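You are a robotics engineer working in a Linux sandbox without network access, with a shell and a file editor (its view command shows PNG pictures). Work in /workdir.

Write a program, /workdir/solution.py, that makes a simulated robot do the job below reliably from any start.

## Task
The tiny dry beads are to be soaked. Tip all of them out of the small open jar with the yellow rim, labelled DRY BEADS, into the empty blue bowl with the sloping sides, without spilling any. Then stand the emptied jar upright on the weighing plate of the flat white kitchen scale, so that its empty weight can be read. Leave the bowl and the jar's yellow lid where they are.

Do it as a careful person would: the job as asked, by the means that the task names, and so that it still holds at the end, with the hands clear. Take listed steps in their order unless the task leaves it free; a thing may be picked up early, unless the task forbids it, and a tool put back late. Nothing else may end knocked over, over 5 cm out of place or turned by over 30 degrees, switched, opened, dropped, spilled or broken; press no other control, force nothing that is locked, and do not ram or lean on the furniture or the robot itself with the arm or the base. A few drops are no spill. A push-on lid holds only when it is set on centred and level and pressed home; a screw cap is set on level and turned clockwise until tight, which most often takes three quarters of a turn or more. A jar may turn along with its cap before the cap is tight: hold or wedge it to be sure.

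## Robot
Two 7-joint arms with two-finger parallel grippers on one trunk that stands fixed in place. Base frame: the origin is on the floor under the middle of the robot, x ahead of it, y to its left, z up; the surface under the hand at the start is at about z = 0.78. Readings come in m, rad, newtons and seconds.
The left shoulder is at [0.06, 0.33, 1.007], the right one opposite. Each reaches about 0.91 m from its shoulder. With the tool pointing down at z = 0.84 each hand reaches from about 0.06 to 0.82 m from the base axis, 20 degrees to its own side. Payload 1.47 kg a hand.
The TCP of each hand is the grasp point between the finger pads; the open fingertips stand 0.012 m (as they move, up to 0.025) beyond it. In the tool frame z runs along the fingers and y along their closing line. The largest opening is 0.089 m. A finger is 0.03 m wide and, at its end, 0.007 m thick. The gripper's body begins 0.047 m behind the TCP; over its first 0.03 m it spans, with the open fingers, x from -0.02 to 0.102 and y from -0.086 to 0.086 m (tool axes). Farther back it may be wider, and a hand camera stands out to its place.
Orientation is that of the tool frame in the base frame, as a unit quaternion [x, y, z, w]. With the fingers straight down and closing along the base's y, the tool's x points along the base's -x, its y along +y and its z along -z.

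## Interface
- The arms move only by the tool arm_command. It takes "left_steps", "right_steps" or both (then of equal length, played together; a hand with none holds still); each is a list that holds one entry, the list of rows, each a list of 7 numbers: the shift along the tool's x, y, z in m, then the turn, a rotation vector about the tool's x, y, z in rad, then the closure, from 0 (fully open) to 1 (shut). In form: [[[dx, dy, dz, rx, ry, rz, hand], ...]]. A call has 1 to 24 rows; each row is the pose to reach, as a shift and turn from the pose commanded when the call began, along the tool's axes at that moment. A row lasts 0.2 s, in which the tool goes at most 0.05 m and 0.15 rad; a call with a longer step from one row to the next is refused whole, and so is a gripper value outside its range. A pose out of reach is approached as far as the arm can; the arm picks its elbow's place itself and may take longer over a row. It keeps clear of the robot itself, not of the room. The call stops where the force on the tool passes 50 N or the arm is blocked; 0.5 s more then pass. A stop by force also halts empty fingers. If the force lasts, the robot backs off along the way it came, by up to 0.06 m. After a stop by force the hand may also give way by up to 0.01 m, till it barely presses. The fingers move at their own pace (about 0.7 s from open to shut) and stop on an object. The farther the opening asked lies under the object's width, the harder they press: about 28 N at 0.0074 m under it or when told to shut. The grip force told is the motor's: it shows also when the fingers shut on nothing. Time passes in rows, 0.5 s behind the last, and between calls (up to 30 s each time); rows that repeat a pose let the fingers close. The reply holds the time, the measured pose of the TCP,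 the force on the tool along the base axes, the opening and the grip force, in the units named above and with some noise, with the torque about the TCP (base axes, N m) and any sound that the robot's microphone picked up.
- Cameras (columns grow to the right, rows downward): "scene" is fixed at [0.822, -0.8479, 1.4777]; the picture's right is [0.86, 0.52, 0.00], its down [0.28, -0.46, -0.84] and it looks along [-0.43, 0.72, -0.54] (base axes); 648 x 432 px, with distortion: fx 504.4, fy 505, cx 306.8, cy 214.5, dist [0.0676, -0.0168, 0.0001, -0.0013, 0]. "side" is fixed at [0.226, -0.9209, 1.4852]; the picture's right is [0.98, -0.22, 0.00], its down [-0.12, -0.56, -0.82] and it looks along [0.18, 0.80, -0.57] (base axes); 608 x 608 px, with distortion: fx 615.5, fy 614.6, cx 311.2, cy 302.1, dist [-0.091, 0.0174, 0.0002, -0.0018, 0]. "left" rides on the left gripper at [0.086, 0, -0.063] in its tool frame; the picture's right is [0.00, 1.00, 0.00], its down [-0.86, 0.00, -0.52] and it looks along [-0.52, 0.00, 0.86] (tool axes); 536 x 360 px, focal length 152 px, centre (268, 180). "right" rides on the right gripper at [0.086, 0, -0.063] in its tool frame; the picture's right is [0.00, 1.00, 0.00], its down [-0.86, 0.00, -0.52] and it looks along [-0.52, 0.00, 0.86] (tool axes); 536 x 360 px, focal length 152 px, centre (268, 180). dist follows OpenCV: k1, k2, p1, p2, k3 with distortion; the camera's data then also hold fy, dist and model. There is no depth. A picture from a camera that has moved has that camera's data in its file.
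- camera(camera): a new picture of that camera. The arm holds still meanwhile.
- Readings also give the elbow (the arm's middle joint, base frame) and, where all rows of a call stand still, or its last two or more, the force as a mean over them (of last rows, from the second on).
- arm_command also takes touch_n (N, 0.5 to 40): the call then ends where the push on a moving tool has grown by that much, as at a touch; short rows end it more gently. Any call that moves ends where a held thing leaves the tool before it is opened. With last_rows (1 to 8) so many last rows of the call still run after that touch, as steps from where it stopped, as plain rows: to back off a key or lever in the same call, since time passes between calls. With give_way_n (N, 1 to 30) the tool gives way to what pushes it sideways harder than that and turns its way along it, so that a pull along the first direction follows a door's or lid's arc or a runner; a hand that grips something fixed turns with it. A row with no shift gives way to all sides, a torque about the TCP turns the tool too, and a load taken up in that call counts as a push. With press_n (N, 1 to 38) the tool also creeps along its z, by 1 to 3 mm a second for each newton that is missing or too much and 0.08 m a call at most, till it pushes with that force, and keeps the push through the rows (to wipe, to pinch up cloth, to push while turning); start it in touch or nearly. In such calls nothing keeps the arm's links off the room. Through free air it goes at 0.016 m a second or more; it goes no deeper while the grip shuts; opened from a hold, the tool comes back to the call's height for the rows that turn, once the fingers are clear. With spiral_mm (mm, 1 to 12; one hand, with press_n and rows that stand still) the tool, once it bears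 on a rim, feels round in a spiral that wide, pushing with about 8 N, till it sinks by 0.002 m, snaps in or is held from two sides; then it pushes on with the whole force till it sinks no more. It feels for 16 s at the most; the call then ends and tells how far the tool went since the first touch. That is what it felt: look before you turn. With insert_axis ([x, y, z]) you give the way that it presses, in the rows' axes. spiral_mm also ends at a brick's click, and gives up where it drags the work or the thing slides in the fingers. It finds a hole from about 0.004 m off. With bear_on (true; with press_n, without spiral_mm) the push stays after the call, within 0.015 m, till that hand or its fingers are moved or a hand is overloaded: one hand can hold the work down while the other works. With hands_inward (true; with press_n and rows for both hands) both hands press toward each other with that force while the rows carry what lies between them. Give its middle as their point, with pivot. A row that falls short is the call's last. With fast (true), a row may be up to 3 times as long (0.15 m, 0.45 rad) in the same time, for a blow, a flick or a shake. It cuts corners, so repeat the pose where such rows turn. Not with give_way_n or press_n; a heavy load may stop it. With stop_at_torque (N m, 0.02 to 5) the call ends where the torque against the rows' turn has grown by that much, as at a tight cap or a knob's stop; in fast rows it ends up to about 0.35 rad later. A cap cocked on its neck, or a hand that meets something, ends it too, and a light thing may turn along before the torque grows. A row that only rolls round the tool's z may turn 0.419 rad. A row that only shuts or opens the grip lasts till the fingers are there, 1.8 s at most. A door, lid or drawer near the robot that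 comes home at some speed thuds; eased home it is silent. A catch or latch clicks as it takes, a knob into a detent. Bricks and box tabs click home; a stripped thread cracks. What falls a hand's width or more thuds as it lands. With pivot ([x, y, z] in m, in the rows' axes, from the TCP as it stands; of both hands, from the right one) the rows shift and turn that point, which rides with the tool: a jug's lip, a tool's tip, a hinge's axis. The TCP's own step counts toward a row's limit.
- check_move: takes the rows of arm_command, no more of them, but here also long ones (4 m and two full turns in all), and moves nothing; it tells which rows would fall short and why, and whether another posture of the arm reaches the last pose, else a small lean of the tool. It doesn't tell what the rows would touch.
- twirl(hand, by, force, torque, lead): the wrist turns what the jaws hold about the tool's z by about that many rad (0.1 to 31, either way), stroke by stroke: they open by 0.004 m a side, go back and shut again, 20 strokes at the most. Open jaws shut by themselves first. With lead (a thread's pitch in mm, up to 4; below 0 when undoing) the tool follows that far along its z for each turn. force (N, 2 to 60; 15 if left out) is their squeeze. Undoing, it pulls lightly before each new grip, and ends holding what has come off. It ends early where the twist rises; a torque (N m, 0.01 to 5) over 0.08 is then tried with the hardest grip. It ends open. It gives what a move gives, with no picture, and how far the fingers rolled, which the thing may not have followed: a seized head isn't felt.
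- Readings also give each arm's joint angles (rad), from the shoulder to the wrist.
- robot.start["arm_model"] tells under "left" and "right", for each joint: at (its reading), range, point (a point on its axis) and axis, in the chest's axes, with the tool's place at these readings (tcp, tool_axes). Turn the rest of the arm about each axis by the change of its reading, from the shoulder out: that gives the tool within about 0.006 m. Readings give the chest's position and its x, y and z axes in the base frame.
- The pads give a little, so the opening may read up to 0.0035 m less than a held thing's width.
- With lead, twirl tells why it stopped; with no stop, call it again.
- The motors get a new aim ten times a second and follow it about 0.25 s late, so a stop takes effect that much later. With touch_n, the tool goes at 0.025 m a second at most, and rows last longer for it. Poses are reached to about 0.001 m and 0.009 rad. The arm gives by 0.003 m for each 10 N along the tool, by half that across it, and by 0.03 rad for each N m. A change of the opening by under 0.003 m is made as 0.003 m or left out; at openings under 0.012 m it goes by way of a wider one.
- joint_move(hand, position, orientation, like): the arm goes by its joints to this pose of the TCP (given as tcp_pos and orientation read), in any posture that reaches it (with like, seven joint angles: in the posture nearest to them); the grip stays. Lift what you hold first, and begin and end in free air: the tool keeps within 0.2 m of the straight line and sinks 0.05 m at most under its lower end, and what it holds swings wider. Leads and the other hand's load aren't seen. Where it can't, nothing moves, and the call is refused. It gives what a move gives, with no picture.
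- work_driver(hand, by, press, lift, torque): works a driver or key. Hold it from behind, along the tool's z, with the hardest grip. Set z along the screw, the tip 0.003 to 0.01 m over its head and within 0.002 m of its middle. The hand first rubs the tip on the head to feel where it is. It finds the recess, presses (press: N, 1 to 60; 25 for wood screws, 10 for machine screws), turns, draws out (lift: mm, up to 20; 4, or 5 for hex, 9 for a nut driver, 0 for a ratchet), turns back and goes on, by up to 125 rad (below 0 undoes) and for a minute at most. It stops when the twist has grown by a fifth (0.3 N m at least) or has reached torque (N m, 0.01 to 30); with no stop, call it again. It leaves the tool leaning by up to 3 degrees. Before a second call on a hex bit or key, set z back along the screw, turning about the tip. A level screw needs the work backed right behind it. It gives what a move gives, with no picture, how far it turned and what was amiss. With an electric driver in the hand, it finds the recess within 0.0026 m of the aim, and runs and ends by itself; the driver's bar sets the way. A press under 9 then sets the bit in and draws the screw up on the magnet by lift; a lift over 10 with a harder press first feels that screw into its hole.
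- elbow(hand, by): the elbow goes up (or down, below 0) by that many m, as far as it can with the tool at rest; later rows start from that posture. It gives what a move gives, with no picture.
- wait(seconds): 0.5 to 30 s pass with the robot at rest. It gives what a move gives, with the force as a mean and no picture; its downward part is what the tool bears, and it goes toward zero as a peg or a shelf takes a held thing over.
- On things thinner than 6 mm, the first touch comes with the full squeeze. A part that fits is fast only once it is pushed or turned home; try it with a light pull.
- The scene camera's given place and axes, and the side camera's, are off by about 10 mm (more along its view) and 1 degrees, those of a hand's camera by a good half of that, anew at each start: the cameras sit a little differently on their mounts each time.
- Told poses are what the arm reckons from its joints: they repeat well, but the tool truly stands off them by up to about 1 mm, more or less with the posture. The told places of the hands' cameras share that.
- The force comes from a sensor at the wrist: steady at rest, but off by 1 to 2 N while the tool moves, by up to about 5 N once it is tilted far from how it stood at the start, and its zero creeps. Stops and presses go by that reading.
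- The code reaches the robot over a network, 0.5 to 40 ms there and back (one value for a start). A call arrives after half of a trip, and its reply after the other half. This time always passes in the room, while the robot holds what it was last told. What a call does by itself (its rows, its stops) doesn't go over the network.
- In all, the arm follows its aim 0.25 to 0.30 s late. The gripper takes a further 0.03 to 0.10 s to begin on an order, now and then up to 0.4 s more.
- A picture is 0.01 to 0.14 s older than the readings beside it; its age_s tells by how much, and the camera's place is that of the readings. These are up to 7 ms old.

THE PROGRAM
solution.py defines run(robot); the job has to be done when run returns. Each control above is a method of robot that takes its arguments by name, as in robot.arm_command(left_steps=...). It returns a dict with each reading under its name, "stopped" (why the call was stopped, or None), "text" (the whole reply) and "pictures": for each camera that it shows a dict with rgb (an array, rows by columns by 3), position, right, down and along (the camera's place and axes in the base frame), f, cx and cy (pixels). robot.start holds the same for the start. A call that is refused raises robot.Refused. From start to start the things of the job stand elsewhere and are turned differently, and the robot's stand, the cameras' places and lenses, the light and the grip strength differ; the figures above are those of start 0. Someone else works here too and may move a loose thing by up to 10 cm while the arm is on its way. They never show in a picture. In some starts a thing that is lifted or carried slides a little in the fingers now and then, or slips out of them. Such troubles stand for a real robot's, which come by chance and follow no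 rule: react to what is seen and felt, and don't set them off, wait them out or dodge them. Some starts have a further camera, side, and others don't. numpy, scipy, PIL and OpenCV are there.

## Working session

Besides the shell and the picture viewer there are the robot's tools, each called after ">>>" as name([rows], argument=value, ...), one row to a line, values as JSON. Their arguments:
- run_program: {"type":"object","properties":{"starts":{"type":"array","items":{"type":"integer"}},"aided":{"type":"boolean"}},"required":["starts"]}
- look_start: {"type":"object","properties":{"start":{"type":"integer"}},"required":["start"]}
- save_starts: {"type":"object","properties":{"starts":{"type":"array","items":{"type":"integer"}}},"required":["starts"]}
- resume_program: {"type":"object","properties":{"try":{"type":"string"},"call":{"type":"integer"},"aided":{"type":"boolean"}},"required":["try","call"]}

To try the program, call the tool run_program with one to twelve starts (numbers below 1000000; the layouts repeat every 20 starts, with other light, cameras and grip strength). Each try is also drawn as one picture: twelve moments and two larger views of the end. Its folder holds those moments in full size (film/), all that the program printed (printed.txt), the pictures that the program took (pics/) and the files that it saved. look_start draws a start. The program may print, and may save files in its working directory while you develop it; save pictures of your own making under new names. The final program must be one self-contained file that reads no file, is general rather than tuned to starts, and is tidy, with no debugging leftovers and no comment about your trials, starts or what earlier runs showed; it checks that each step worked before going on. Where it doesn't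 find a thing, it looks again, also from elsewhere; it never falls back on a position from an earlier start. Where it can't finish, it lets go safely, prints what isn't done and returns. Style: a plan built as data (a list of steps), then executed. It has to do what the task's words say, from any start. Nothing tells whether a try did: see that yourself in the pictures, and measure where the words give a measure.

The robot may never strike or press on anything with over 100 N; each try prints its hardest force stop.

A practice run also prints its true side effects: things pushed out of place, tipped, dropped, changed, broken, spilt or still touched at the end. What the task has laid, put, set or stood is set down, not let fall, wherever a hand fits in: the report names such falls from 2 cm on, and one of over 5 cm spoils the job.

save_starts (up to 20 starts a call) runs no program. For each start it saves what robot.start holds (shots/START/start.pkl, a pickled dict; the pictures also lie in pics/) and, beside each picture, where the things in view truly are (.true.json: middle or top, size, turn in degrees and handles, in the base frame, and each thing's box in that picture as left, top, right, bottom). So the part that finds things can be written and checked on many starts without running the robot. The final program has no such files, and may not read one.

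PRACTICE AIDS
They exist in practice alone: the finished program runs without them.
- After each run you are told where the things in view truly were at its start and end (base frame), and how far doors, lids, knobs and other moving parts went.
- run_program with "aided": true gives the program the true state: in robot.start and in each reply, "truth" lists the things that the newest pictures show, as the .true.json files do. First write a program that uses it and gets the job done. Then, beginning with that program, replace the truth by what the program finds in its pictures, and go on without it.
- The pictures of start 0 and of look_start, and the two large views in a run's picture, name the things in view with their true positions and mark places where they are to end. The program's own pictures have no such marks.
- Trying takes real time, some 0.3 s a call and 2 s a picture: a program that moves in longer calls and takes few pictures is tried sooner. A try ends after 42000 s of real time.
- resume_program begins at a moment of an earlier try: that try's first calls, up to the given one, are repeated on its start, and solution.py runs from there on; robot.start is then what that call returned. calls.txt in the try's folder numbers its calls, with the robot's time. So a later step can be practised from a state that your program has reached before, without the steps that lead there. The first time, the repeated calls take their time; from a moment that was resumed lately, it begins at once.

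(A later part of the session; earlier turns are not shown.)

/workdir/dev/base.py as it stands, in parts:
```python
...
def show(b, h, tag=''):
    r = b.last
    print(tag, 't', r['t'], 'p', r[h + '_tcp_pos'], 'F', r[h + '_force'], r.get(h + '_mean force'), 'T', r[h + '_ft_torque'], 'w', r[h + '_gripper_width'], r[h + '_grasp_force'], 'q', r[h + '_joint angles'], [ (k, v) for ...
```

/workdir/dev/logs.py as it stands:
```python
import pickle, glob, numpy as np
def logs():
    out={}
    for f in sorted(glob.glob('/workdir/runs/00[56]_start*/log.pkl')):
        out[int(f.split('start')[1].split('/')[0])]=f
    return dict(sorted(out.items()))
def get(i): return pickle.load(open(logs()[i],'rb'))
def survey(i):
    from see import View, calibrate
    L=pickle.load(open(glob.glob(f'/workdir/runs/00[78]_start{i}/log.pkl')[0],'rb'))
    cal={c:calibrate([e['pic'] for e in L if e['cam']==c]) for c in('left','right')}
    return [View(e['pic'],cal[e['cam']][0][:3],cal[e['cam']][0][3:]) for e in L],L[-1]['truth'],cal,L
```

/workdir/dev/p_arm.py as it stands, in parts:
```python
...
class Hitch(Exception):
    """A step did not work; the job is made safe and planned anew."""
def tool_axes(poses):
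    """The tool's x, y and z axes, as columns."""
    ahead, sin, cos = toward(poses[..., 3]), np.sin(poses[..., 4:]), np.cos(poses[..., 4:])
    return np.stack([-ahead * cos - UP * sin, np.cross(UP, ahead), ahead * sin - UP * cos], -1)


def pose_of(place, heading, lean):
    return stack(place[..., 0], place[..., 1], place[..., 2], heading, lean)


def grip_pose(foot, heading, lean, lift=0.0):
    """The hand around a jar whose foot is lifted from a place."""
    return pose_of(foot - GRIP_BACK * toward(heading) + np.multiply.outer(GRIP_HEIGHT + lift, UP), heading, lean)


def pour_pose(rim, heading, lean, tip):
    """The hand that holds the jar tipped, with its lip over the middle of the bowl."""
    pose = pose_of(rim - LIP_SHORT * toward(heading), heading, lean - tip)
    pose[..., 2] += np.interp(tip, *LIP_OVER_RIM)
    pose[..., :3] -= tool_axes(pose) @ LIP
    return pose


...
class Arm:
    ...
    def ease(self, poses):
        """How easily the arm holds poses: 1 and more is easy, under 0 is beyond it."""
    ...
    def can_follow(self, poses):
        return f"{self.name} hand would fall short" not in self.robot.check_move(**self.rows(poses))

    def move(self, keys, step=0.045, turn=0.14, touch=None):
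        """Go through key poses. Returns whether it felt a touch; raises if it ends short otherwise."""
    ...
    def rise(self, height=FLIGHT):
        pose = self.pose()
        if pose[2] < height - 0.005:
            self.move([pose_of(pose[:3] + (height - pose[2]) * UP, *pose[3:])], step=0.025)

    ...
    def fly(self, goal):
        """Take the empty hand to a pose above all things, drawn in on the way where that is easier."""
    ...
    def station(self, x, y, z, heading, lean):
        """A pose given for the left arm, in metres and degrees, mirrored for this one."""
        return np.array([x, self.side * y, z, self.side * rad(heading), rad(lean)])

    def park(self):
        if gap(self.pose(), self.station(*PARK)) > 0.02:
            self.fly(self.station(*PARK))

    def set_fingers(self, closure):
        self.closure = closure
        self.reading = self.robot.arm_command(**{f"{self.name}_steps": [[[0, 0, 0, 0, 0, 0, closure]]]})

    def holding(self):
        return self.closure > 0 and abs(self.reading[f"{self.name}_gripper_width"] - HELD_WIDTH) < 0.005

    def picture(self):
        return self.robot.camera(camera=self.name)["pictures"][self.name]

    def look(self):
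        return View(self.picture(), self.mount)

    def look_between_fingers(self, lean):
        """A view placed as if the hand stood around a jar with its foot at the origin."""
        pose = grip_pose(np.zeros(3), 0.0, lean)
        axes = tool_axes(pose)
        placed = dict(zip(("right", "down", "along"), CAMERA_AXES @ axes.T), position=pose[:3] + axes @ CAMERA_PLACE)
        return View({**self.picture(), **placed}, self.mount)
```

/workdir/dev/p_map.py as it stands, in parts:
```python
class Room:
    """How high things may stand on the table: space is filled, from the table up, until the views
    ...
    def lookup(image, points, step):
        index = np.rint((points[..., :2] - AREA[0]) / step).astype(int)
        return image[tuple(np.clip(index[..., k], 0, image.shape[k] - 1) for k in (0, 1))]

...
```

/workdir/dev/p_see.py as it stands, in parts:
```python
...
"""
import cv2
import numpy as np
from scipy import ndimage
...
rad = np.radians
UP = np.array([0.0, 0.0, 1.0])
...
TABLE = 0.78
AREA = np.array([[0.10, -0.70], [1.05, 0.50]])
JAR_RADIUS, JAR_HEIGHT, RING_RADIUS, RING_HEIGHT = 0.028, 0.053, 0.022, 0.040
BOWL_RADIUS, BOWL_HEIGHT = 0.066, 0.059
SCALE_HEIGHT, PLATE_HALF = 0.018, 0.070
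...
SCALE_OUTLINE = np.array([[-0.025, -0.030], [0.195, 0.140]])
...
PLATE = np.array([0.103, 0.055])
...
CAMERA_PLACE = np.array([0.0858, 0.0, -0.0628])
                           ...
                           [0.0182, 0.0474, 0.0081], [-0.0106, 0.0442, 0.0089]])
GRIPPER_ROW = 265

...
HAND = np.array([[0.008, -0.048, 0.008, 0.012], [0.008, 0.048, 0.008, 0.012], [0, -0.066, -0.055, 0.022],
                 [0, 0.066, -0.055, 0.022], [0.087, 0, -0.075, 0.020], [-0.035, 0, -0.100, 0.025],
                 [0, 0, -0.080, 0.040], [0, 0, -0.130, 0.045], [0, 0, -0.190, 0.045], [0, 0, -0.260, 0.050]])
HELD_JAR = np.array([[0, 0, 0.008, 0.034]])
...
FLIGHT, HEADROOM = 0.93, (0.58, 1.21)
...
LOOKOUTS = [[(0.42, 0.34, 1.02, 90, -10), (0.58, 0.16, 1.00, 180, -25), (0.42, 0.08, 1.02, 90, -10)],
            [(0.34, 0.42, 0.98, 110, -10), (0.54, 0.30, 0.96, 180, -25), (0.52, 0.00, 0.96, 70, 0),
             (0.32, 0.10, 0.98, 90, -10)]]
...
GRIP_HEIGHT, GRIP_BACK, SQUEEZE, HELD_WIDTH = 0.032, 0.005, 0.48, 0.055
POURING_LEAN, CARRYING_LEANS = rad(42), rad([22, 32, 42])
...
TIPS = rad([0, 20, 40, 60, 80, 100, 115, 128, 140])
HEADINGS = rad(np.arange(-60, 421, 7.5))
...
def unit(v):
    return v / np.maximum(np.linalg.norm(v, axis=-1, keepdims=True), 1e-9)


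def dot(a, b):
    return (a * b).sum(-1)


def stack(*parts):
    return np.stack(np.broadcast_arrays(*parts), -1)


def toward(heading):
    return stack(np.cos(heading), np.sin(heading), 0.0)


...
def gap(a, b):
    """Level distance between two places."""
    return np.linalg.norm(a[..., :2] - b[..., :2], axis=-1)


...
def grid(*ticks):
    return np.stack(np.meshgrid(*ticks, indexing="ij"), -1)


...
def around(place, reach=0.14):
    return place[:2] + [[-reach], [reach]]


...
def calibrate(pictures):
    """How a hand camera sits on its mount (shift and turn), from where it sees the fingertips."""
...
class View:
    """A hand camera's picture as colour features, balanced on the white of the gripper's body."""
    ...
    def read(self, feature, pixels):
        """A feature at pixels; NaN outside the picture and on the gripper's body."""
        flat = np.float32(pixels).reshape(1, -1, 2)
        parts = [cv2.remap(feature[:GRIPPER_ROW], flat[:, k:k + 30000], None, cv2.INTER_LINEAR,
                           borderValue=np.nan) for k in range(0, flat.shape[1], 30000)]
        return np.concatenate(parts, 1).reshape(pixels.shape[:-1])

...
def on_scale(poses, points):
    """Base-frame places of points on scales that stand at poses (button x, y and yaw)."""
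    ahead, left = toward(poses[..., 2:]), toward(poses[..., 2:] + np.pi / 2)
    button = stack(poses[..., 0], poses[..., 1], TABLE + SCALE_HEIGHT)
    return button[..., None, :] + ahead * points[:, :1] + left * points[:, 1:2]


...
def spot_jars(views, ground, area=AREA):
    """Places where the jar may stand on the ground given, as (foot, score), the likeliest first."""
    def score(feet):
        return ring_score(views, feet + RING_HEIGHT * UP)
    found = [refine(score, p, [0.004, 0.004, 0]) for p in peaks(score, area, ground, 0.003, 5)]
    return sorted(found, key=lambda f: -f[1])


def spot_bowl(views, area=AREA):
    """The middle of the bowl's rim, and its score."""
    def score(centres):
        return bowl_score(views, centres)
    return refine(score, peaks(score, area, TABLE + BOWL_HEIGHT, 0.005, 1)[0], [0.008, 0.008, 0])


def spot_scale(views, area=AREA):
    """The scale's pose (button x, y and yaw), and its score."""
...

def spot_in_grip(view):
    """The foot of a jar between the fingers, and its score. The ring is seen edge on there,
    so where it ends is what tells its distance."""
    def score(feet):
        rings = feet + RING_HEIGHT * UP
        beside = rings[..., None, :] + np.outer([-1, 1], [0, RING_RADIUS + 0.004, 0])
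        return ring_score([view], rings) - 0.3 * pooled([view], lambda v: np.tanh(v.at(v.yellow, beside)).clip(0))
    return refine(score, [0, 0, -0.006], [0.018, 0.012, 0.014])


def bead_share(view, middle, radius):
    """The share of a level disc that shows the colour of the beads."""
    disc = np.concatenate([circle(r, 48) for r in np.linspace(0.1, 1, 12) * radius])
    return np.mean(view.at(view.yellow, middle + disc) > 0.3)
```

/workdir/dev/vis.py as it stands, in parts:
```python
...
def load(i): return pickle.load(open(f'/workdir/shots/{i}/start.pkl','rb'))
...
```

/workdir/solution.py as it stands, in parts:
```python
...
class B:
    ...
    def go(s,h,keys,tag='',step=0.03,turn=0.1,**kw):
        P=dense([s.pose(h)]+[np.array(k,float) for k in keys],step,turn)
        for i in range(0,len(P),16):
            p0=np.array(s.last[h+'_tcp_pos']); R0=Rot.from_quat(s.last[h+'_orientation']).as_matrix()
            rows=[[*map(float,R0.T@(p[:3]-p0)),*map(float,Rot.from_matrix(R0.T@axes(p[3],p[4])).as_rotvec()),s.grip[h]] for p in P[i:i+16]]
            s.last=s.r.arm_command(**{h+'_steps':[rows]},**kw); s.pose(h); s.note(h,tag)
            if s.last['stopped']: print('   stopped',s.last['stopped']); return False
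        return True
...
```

View /workdir/view/a.png

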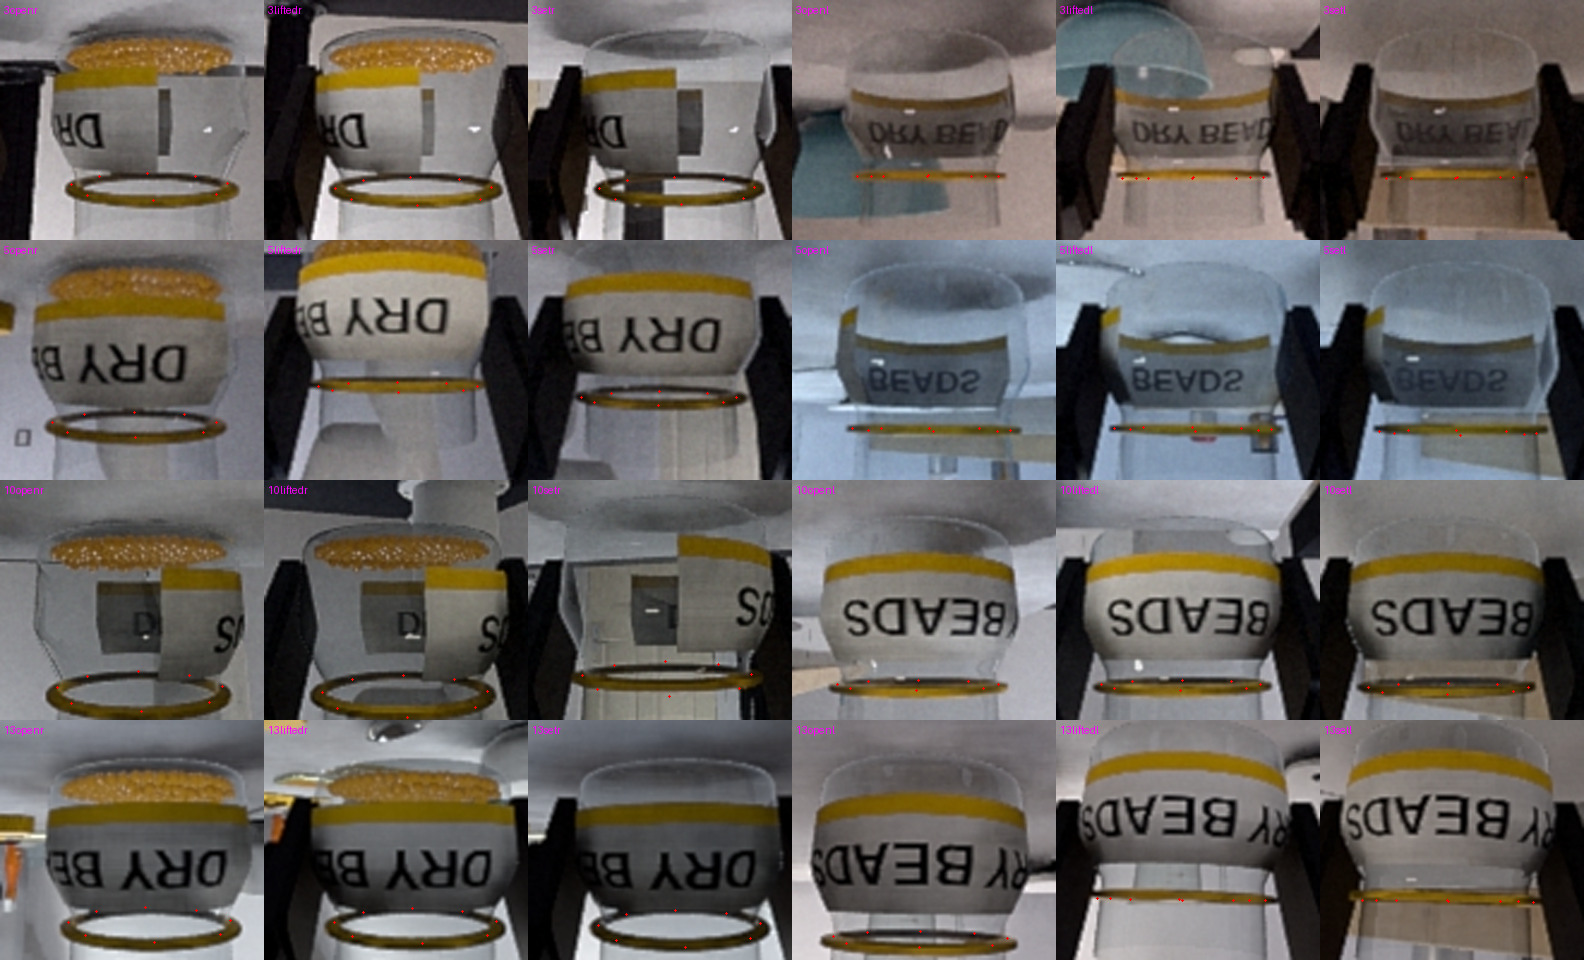

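```bash
cd /workdir && python - <<'E'
s=open('dev/p_see.py').read()
a=s.index('def spot_in_grip'); z=s.index('def bead_share')
open('dev/spare_grip.py','w').write(s[a:z])
s=s[:a]+s[z:]
s=s.replace('GRIPPER_ROW = 265','GRIPPER_ROW = 280').replace('import cv2\n','from collections import namedtuple\n\nimport cv2\n')
open('dev/p_see.py','w').write(s)
s=open('dev/p_arm.py').read()
s=s[:s.index('\n    def look_between_fingers')]
open('dev/p_arm.py','w').write(s)
E
cat > dev/p_job.py <<'E'


# ---------------------------------------------------------------- the job

Step = namedtuple("Step", "what action arguments")


def strain(margin):
    return np.maximum(1 - margin, 0) ** 2 + 3 * np.maximum(0.3 - margin, 0)


class Job:
    def __init__(self, robot):
        self.robot = robot
        self.arms = [Arm(robot, "right", -1), Arm(robot, "left", 1)]
        self.jar = self.bowl = self.scale = self.room = None
        self.not_the_jar, self.clearances = [], {}
        self.lean, self.poured, self.placed = POURING_LEAN, False, False

    # What stands where.

    def plate(self):
        return on_scale(self.scale, PLATE[None])[0]

    def off_scale(self, places):
        """How far places lie outside the scale's outline; below 0 inside it."""
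        offset = places - on_scale(self.scale, SCALE_OUTLINE.mean(0)[None])[0]
        local = stack(*(dot(offset, toward(self.scale[2] + turn)) for turn in (0, np.pi / 2)))
        return (abs(local) - np.ptp(SCALE_OUTLINE, axis=0) / 2).max(-1)

    def clearance(self, bowl=True, scale=True):
        """The room around the hand, with or without the bowl and the scale as obstacles."""
        key = (bowl, scale, *self.bowl, *self.scale)
        if key not in self.clearances:
            cells = self.room.cells
            self.clearances[key] = self.room.clearance(np.maximum.reduce([
                self.room.height,
                bowl * (gap(cells, self.bowl) < BOWL_RADIUS + 0.003) * (BOWL_HEIGHT + 0.005),
                scale * (self.off_scale(cells) < 0.003) * (SCALE_HEIGHT + 0.001)]))
        return self.clearances[key]

    def spot_jar(self, views, area):
        """Where the jar's foot may be, on the table or on the scale, as (foot, score), best first."""
        on_table = [f for f in spot_jars(views, TABLE, area) if self.off_scale(f[0]) > 0]
        weighed = [f for f in spot_jars(views, TABLE + SCALE_HEIGHT, around(self.plate())) if self.off_scale(f[0]) < 0]
        return sorted(on_table + weighed, key=lambda f: -f[1])

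    def survey(self):
        """Look over the table with both hands until the jar, the bowl and the scale are found."""
        pictures = {arm: [] for arm in self.arms}
        for lookouts in LOOKOUTS:
            for arm in self.arms:
                self.give_room(arm)
                for lookout in lookouts:
                    arm.fly(arm.station(*lookout))
                    pictures[arm].append(arm.picture())
                if arm.mount is None:
                    arm.mount = calibrate(pictures[arm])
            if any(arm.mount is None for arm in self.arms):
                missing = "the fingertips"
                continue
            views = [View(picture, arm.mount) for arm in self.arms for picture in pictures[arm]]
            missing = self.take_stock(views)
            if not missing:
                return
        raise Hitch(f"could not make out {missing}")

    def take_stock(self, views):
        """Note the things and the clutter that the views show. Returns what is missing, if anything."""
        bowl, score = spot_bowl(views)
        if score < 0.3:
            return "the blue bowl"
        scale, score = spot_scale(views)
        if score < 0.3:
            return "the scale"
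        self.bowl, self.scale = bowl, scale
        jars = [foot for foot, score in self.spot_jar(views, AREA)
                if score > 0.08 and sum(gap(foot, other) < 0.02 for other in self.not_the_jar) < 2]
        if not jars:
            return "the jar"
        self.jar, self.room, self.clearances = jars[0], Room(views), {}
        cells = self.room.cells
        self.room.height[(gap(cells, self.jar) < 0.05) | (gap(cells, bowl) < 0.1) | (self.off_scale(cells) < 0.03)] = 0
        return None

    # Which way the hand points. A stop is (cost, upright pose) for each of the HEADINGS.

    def standing_stop(self, arm, foot, lean):
        """The hand around a jar that stands at a place, or at each of several."""
        foot = foot[..., None, :]
        low, high = (grip_pose(foot, arm.side * HEADINGS, lean, lift) for lift in (0.0, 0.08))
        room = self.clearance(scale=foot[..., 2].max() < TABLE + 0.01)(low, HAND)
        return strain(np.minimum(arm.ease(low), arm.ease(high))) + strain(room / 0.025), low

    def pouring_stop(self, arm):
        poses = pour_pose(self.bowl, arm.side * HEADINGS[:, None], POURING_LEAN, TIPS)
        room = self.clearance(bowl=False)(poses, HAND)
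        return strain(arm.ease(poses).min(1)) + strain(room.min(1) / 0.02), poses[:, 0]

    @staticmethod
    def choose_headings(arm, stops):
        """The cost of the easiest way through stops, and the pose at each."""
        total, ways = stops[0][0], [[pose] for pose in stops[0][1]]
        for (_, before), (cost, poses) in zip(stops, stops[1:]):
            line = np.linspace(before[:, None], poses[None], 8)[1:-1] + [0, 0, 0.03, 0, 0]
            turn = abs(before[:, None, 3] - poses[None, :, 3])
            through = total[:, None] + 0.5 * strain(arm.ease(line).min(0)) + 0.03 * turn
            ways = [ways[k] + [pose] for k, pose in zip(through.argmin(0), poses)]
            total = through.min(0) + cost
        return total.min(), ways[total.argmin()]

    @staticmethod
    def here(arm):
        return np.zeros(1), arm.pose()[None]

    def errand(self, arm, source, pour, target):
        """The cost, and the first pose, of taking the jar from source to target, pouring on the way or not."""
        options = [self.choose_headings(arm, [self.standing_stop(arm, source, lean),
                                              *([self.pouring_stop(arm)] if pour else []),
                                              self.standing_stop(arm, target, lean)])
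                   for lean in ([POURING_LEAN] if pour else CARRYING_LEANS)]
        cost, poses = min(options, key=lambda option: option[0])
        return cost, poses[0]

    def open_spot(self, arms, near):
        """A place on the open table that all these arms reach well, near the places given."""
        cells = self.room.cells[::3, ::3].reshape(-1, 3)
        room = np.minimum.reduce([self.room.open_table[::3, ::3].ravel(), self.off_scale(cells),
                                  gap(cells, self.bowl) - BOWL_RADIUS])
        cells, room = cells[room > 0.04], room[room > 0.04]
        if not len(cells):
            raise Hitch("no open table is in view")
        cost = strain(room / 0.11) + sum(gap(cells, place) for place in near)
        for arm in arms:
            cost += self.standing_stop(arm, cells, POURING_LEAN)[0].min(1)
        return cells[cost.argmin()]

    def low_way(self, arm, goal):
        """Poses that take the upright jar to above a goal, round things rather than high over them."""
        start, share = arm.pose(), np.linspace(0, 1, 41)[:, None]
        aside = np.cross(UP, unit((goal - start)[:3] * [1, 1, 0]))
        ways = []
        for bow, lag in grid(np.arange(-0.18, 0.19, 0.03), [-0.3, 0, 0.3]).reshape(-1, 2):
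            way = start + share * (goal - start)
            way[:, :3] += bow * np.sin(np.pi * share) * aside
            way[:, 3:4] += lag * np.sin(np.pi * share) * (goal[3] - start[3])
            ways.append(way)
        ways, lifts = np.array(ways), np.arange(0.025, 0.16, 0.01)
        ways[..., 2] = TABLE + GRIP_HEIGHT
        clear = self.clearance()(ways[:, :, None] + np.outer(lifts, [0, 0, 1, 0, 0]), np.r_[HAND, HELD_JAR]) > 0.01
        lift = np.where(clear.any(-1), lifts[clear.argmax(-1)], lifts[-1])
        lift = ndimage.uniform_filter1d(ndimage.maximum_filter1d(lift, 5), 3)
        ways[..., 2] += lift
        middle = grip_pose(np.zeros(3), ways[..., 3], 0.0)[..., :3]
        over_edge = self.room.lookup(self.room.open_table, ways[..., :3] - middle, Room.CELL) < 0.04
        cost = (20 * lift.mean(1) + gap(ways[:, 1:], ways[:, :-1]).sum(1) + over_edge.mean(1)
                + strain(arm.ease(ways).min(1)))
        return ways[cost.argmin()]

    # The steps.

    def give_room(self, arm):
        for other in self.arms:
            if other is not arm:
                other.park()

    def look_over(self, arm, place):
        """A view of a place from as nearly above as the arm can."""
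        heading, lean = grid(arm.side * HEADINGS, rad(np.arange(-40, 41, 10))).reshape(-1, 2).T
        slant = lean + rad(22)
        camera = place * [1, 1, 0] + (1.0 - TABLE) * np.tan(-slant)[:, None] * toward(heading) + 1.02 * UP
        poses = pose_of(camera, heading, lean)
        poses[:, :3] -= tool_axes(poses) @ CAMERA_PLACE
        cost = strain(arm.ease(poses)) + 0.5 * slant ** 2 + 0.03 * abs(heading - arm.pose()[3])
        arm.fly(poses[np.argmin(cost + 10 * (poses[:, 2] < FLIGHT - 0.015))])
        return arm.look()

    def see_jar(self, view):
        """The jar's foot if a close view shows its ring near where it was, else None."""
        found = self.spot_jar([view], around(self.jar))
        return found[0][0] if found and found[0][1] > 0.42 else None

    def pick_up(self, arm, pour, target):
        self.give_room(arm)
        for _ in range(6):
            _, pose = self.errand(arm, self.jar, pour, self.plate() if target is None else target)
            if self.close_in(arm, *pose[3:]):
                break
            arm.rise()
        else:
            raise Hitch("the jar does not stay in one place")
        self.lean, self.placed = pose[4], False
        if arm.move([grip_pose(self.jar, *pose[3:])], step=0.01, touch=3):
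            raise Hitch("the hand met something beside the jar")
        arm.set_fingers(SQUEEZE)
        if not arm.holding():
            raise Hitch("the fingers did not close on the jar")

    def close_in(self, arm, heading, lean):
        """Come down over the jar in stages; False if it turns out to stand elsewhere."""
        arm.fly(grip_pose(self.jar, heading, lean, FLIGHT - self.jar[2] - GRIP_HEIGHT))
        for lift, tolerance in ((None, 0.02), (0.07, 0.008), (0.035, 0.008)):
            if lift and arm.move([grip_pose(self.jar, heading, lean, lift)], step=0.015, touch=3):
                raise Hitch("the hand met something over the jar")
            foot = self.see_jar(arm.look())
            if foot is None:
                foot, tolerance = self.see_jar(self.look_over(arm, self.jar)), 0
            if foot is None:
                self.not_the_jar.append(self.jar)
                raise Hitch("the jar is not where it was seen")
            if gap(foot, self.jar) >= tolerance:
                self.jar = foot
                return False
            if lift != 0.035:
                self.jar = foot
        return True

    def carry(self, arm, goal):
        """Take the upright jar to a pose at least as high as the goal."""
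        way = self.low_way(arm, goal)
        way[-1, 2] = max(way[-1, 2], goal[2])
        arm.move(way, step=0.02, turn=0.08)

    def pour(self, arm):
        barred = np.zeros(len(HEADINGS))
        for _ in range(5):
            cost, poses = self.pouring_stop(arm)
            _, (_, pose) = self.choose_headings(arm, [self.here(arm), (cost + barred, poses)])
            self.carry(arm, pose)
            if not arm.can_follow(pour_pose(self.bowl, pose[3], self.lean, TIPS)):
                barred += 20 * (abs(arm.side * HEADINGS - pose[3]) < rad(12))
            elif self.aim(arm, pose[3]):
                break
        else:
            raise Hitch("found no good way to tip the jar over the bowl")
        way = pour_pose(self.bowl, pose[3], self.lean, TIPS)
        arm.move(way[4:6], turn=0.05)
        arm.move(way[6:], turn=0.02)
        arm.reading = self.robot.wait(seconds=1.5)
        self.poured = True
        arm.move(way[-2::-1], turn=0.1)

    def aim(self, arm, heading):
        """Tip the jar part of the way, watching the bowl; False, and upright again, if it has moved."""
        way = pour_pose(self.bowl, heading, self.lean, TIPS)
        for k in (2, 3):
            arm.move(way[:k + 1] if k == 2 else way[k:k + 1], step=0.015, turn=0.07)
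            bowl, score = spot_bowl([arm.look()], around(self.bowl))
            if score < 0.16 or gap(bowl, self.bowl) > 0.012:
                arm.move([way[1] + [0, 0, 0.02, 0, 0], way[0] + [0, 0, 0.02, 0, 0]], step=0.015, turn=0.07)
                if score < 0.16:
                    raise Hitch("the bowl is not under the jar")
                self.bowl = bowl
                return False
        return True

    def set_down(self, arm, foot):
        _, (_, pose) = self.choose_headings(arm, [self.here(arm), self.standing_stop(arm, foot, self.lean)])
        self.carry(arm, pose)
        self.lower(arm, foot, pose[3])

    def weigh(self, arm):
        for _ in range(4):
            stop = self.standing_stop(arm, self.plate(), self.lean)
            heading = self.choose_headings(arm, [self.here(arm), stop])[1][1][3]
            self.carry(arm, grip_pose(self.plate() - 0.08 * toward(heading), heading, self.lean, 0.03))
            scale, score = spot_scale([arm.look()], around(self.scale))
            if score < 0.3:
                raise Hitch("the scale is not where it was seen")
            if gap(on_scale(scale, PLATE[None])[0], self.plate()) < 0.02:
                break
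            self.scale = scale
        else:
            raise Hitch("the scale does not stay in one place")
        self.carry(arm, grip_pose(self.plate(), heading, self.lean))
        self.lower(arm, self.plate(), heading)
        self.placed = True

    def lower(self, arm, foot, heading):
        """Stand the jar down by touch, see whether beads are left in it, and let go."""
        if not arm.move([grip_pose(foot, heading, self.lean, -0.005)], step=0.004, touch=2):
            raise Hitch("nothing was felt under the jar")
        if arm.pose()[2] > foot[2] + GRIP_HEIGHT + 0.022:
            raise Hitch("something is in the way under the jar")
        if bead_share(arm.look(), foot - 0.012 * toward(heading) + 0.002 * UP, 0.008) > 0.05:
            self.poured = False
        self.jar = foot
        arm.set_fingers(0.0)
        arm.rise()
        if self.see_jar(arm.look()) is None:
            raise Hitch("the jar is not seen standing where it was put")

    def check_result(self, arm):
        if not self.poured:
            raise Hitch("beads are left in the jar")
        view = self.look_over(arm, self.plate())
        scale, score = spot_scale([view], around(self.scale))
        self.scale = scale if score > 0.3 else self.scale
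        foot = self.see_jar(view)
        if foot is None or gap(foot, self.plate()) > PLATE_HALF - JAR_RADIUS:
            raise Hitch("the jar does not stand on the weighing plate")
        view = self.look_over(arm, self.bowl)
        bowl, _ = spot_bowl([view], around(self.bowl))
        if bead_share(view, bowl - (BOWL_HEIGHT - 0.006) * UP, 0.035) < 0.1:
            print("No beads are to be seen in the bowl.")

    def clear_hands(self):
        for arm in self.arms:
            arm.park()

    def make_safe(self):
        """Stand a held jar down on the open table, and lift the open hands away."""
        for arm in self.arms:
            if arm.holding():
                try:
                    pose = arm.pose()
                    arm.move([pose + [0, 0, 0.015, 0, 0], [*pose[:2], pose[2] + 0.015, pose[3], self.lean]], turn=0.07)
                    self.set_down(arm, self.open_spot([arm], [pose]))
                except Hitch:
                    if arm.holding():
                        arm.move([[*arm.pose()[:2], TABLE + GRIP_HEIGHT - 0.005, *arm.pose()[3:]]], 0.004, touch=2)
            if arm.closure:
                arm.set_fingers(0.0)
            arm.rise()

    def plan(self):
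        """The steps that are left, with one hand if it reaches everything well, else with both in turn."""
        pour, plate = not self.poured, self.plate()
        spot = self.open_spot(self.arms, [self.bowl if pour else self.jar, plate])
        shares = [[(arm, self.jar, pour, plate)] for arm in self.arms]
        for first, second in (self.arms, self.arms[::-1]):
            shares += [[(first, self.jar, pour and early, spot), (second, spot, pour and not early, plate)]
                       for early in {True, not pour}]
        errands = min(shares, key=lambda share: sum(
            self.errand(*errand)[0] + 0.5 + 0.2 * (pour and k > 0 and errand[2]) for k, errand in enumerate(share)))
        steps = []
        for arm, _, pours, target in errands:
            steps.append(Step("pick up the jar", self.pick_up, (arm, pours, None if target is plate else target)))
            if pours:
                steps.append(Step("tip the beads into the bowl", self.pour, (arm,)))
            if target is not plate:
                steps.append(Step("stand the jar where the other hand reaches it", self.set_down, (arm, target)))
        return steps + [Step("stand the jar on the scale", self.weigh, (arm,)),
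                        Step("check the result", self.check_result, (arm,)),
                        Step("clear the hands", self.clear_hands, ())]


def run(robot):
    job = Job(robot)
    for _ in range(6):
        steps = [Step("find the jar, the bowl and the scale", job.survey, ())]
        try:
            job.make_safe()
            job.survey()
            steps = job.plan()
            while steps:
                steps[0].action(*steps[0].arguments)
                steps.pop(0)
            print("Done: the beads are in the bowl and the empty jar stands on the scale.")
            return
        except (Hitch, robot.Refused) as trouble:
            print(f"Could not {steps[0].what}: {trouble}.")
    try:
        job.make_safe()
        job.clear_hands()
    except (Hitch, robot.Refused) as trouble:
        print(f"Could not clear the hands: {trouble}.")
    print("Not done:", "" if job.poured else "the beads are not all in the bowl;", "the jar is not known to stand on the scale.")
E
sed -i 's/for early in {True, not pour}\]/for early in ((True, False) if pour else (True,))]/' dev/p_job.py
cat > dev/build.sh <<'E'
#!/bin/bash
cd /workdir; cat dev/p_see.py dev/p_map.py dev/p_arm.py dev/p_job.py > dev/clean.py
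if [ "$1" = dev ]; then cat dev/clean.py dev/wrap.py $2 > solution.py; elif [ "$1" = final ]; then cp dev/clean.py solution.py; fi
E
chmod +x dev/build.sh; dev/build.sh
cat > dev/t_plan.py <<'E'
import sys,time,warnings; sys.path.insert(0,'dev'); warnings.simplefilter('ignore')
from logs import *; from clean import *
np.set_printoptions(precision=2,suppress=True,linewidth=200)
class R: start={}
def mk(i):
    L=pickle.load(open(glob.glob(f'/workdir/runs/00[78]_start{i}/log.pkl')[0],'rb'))
    cal={c:calibrate([e['pic'] for e in L[2:] if e['cam']==c]) for c in('left','right')}
    j=Job(R); return j,j.take_stock([View(e['pic'],cal[e['cam']]) for e in L[2:]]),L[-1]['truth']
if __name__=='__main__':
  for i in range(100,120):
    if i==117: continue
    j,m,T=mk(i); t=time.time(); P=j.plan(); t=time.time()-t
    out=[]
    for a in j.arms:
        c,p=j.choose_headings(a,[j.standing_stop(a,j.jar,POURING_LEAN),j.pouring_stop(a),j.standing_stop(a,j.plate(),POURING_LEAN)])
        out.append(f"{a.name[0]} {c:5.2f} pick {j.standing_stop(a,j.jar,POURING_LEAN)[0].min():5.2f} pour {j.pouring_stop(a)[0].min():4.2f} put {j.standing_stop(a,j.plate(),POURING_LEAN)[0].min():5.2f} {np.degrees(np.array(p)[:,3]).round()}")
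    print(i,m,round(gap(j.jar,np.array(T['dry beads jar']['centre']))*1000),' '.join(s.arguments[0].name[0]+':'+s.action.__name__[:4] for s in P[:-2]),'|',*out,round(t,1))
E
python dev/t_plan.py
```

```text
100 None 2 r:pick r:pour r:weig | r  0.12 pick  0.00 pour 0.00 put  0.00 [-142.  -15.   -7.] l  1.51 pick  0.91 pour 0.05 put  0.00 [-60.  15.  22.] 1.5
101 None 1 l:pick l:pour l:weig | r  5.70 pick  0.00 pour 1.47 put  3.93 [-45. -45.  22.] l  0.85 pick  0.00 pour 0.57 put  0.04 [248. 262. 315.] 1.4
102 None 2 l:pick l:pour l:weig | r  0.09 pick  0.00 pour 0.00 put  0.05 [-75. -30.  -0.] l  0.04 pick  0.00 pour 0.00 put  0.00 [202. 225. 285.] 1.4
103 None 2 l:pick l:pour l:weig | r  5.82 pick  0.00 pour 4.46 put  0.05 [-180.  -45.    7.] l  0.36 pick  0.00 pour 0.23 put  0.00 [240. 270.  53.] 1.5
104 None 1 r:pick r:pour r:weig | r  0.41 pick  0.00 pour 0.19 put  0.06 [-158. -255. -300.] l  1.15 pick  0.00 pour 0.47 put  0.00 [202. 172. 315.] 1.5
105 None 4 l:pick l:pour l:weig | r  7.80 pick  0.00 pour 0.00 put  7.50 [-270.  -38.   38.] l  0.53 pick  0.29 pour 0.00 put  0.00 [-22.  22.  30.] 1.4
106 None 2 l:pick l:pour l:weig | r  3.60 pick  0.00 pour 0.03 put  3.37 [-128. -195. -330.] l  0.59 pick  0.00 pour 0.34 put  0.02 [255. 285. 315.] 1.3
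107 None 3 l:pick l:pour l:weig | r  8.40 pick  0.00 pour 8.03 put  0.33 [-45. -45.   7.] l  0.79 pick  0.00 pour 0.24 put  0.06 [255. 262. 315.] 1.4
108 None 3 l:pick l:pour l:weig | r 13.54 pick  0.00 pour 0.06 put 11.91 [-82. -38.  38.] l  0.65 pick  0.00 pour 0.19 put  0.00 [218. 278. 315.] 1.4
109 None 0 l:pick l:pour l:weig | r  2.98 pick  0.00 pour 0.00 put  2.78 [-75. -75.  30.] l  0.24 pick  0.06 pour 0.00 put  0.00 [-30.  30.  30.] 1.4
110 None 4 r:pick r:pour r:weig | r  0.40 pick  0.00 pour 0.38 put  0.00 [-53. -53.  -7.] l  1.54 pick  0.00 pour 0.56 put  0.00 [202. 202. 315.] 1.4
111 None 2 l:pick l:pour l:weig | r  9.54 pick  0.16 pour 0.00 put  9.02 [-38. -75.  38.] l  0.17 pick  0.13 pour 0.00 put  0.00 [38. 38. 38.] 1.4
112 None 2 l:pick l:pour l:weig | r  1.92 pick  0.00 pour 0.84 put  0.86 [-225. -225. -322.] l  0.04 pick  0.00 pour 0.00 put  0.01 [240. 240. 308.] 1.4
113 None 0 r:pick r:pour r:weig | r  0.24 pick  0.00 pour 0.13 put  0.00 [ -75. -180. -285.] l  0.45 pick  0.00 pour 0.15 put  0.00 [225. 240.  22.] 1.5
114 None 2 r:pick r:pour r:weig | r  0.33 pick  0.00 pour 0.19 put  0.01 [-172. -172. -292.] l  0.43 pick  0.00 pour 0.31 put  0.00 [248. 255.  38.] 1.5
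115 None 2 r:pick r:pour r:set_ l:pick l:weig | r  1.54 pick  0.00 pour 0.00 put  1.34 [-218. -218. -315.] l  0.63 pick  0.00 pour 0.00 put  0.00 [232. 232. 315.] 1.4
116 None 1 r:pick r:pour r:weig | r  1.35 pick  0.69 pour 0.53 put  0.08 [-262. -225. -300.] l  9.49 pick  8.19 pour 0.37 put  0.00 [308. 240. 292.] 1.4
118 None 2 r:pick r:pour r:weig | r  0.63 pick  0.00 pour 0.56 put  0.03 [-75. -45.  -0.] l  1.73 pick  0.35 pour 0.47 put  0.00 [278. 210. 285.] 1.5
119 None 0 l:pick l:pour l:weig | r 17.74 pick  0.00 pour 15.61 put  1.08 [-75. -45.  22.] l  0.64 pick  0.21 pour 0.34 put  0.00 [270. 255. 308.] 1.4
```

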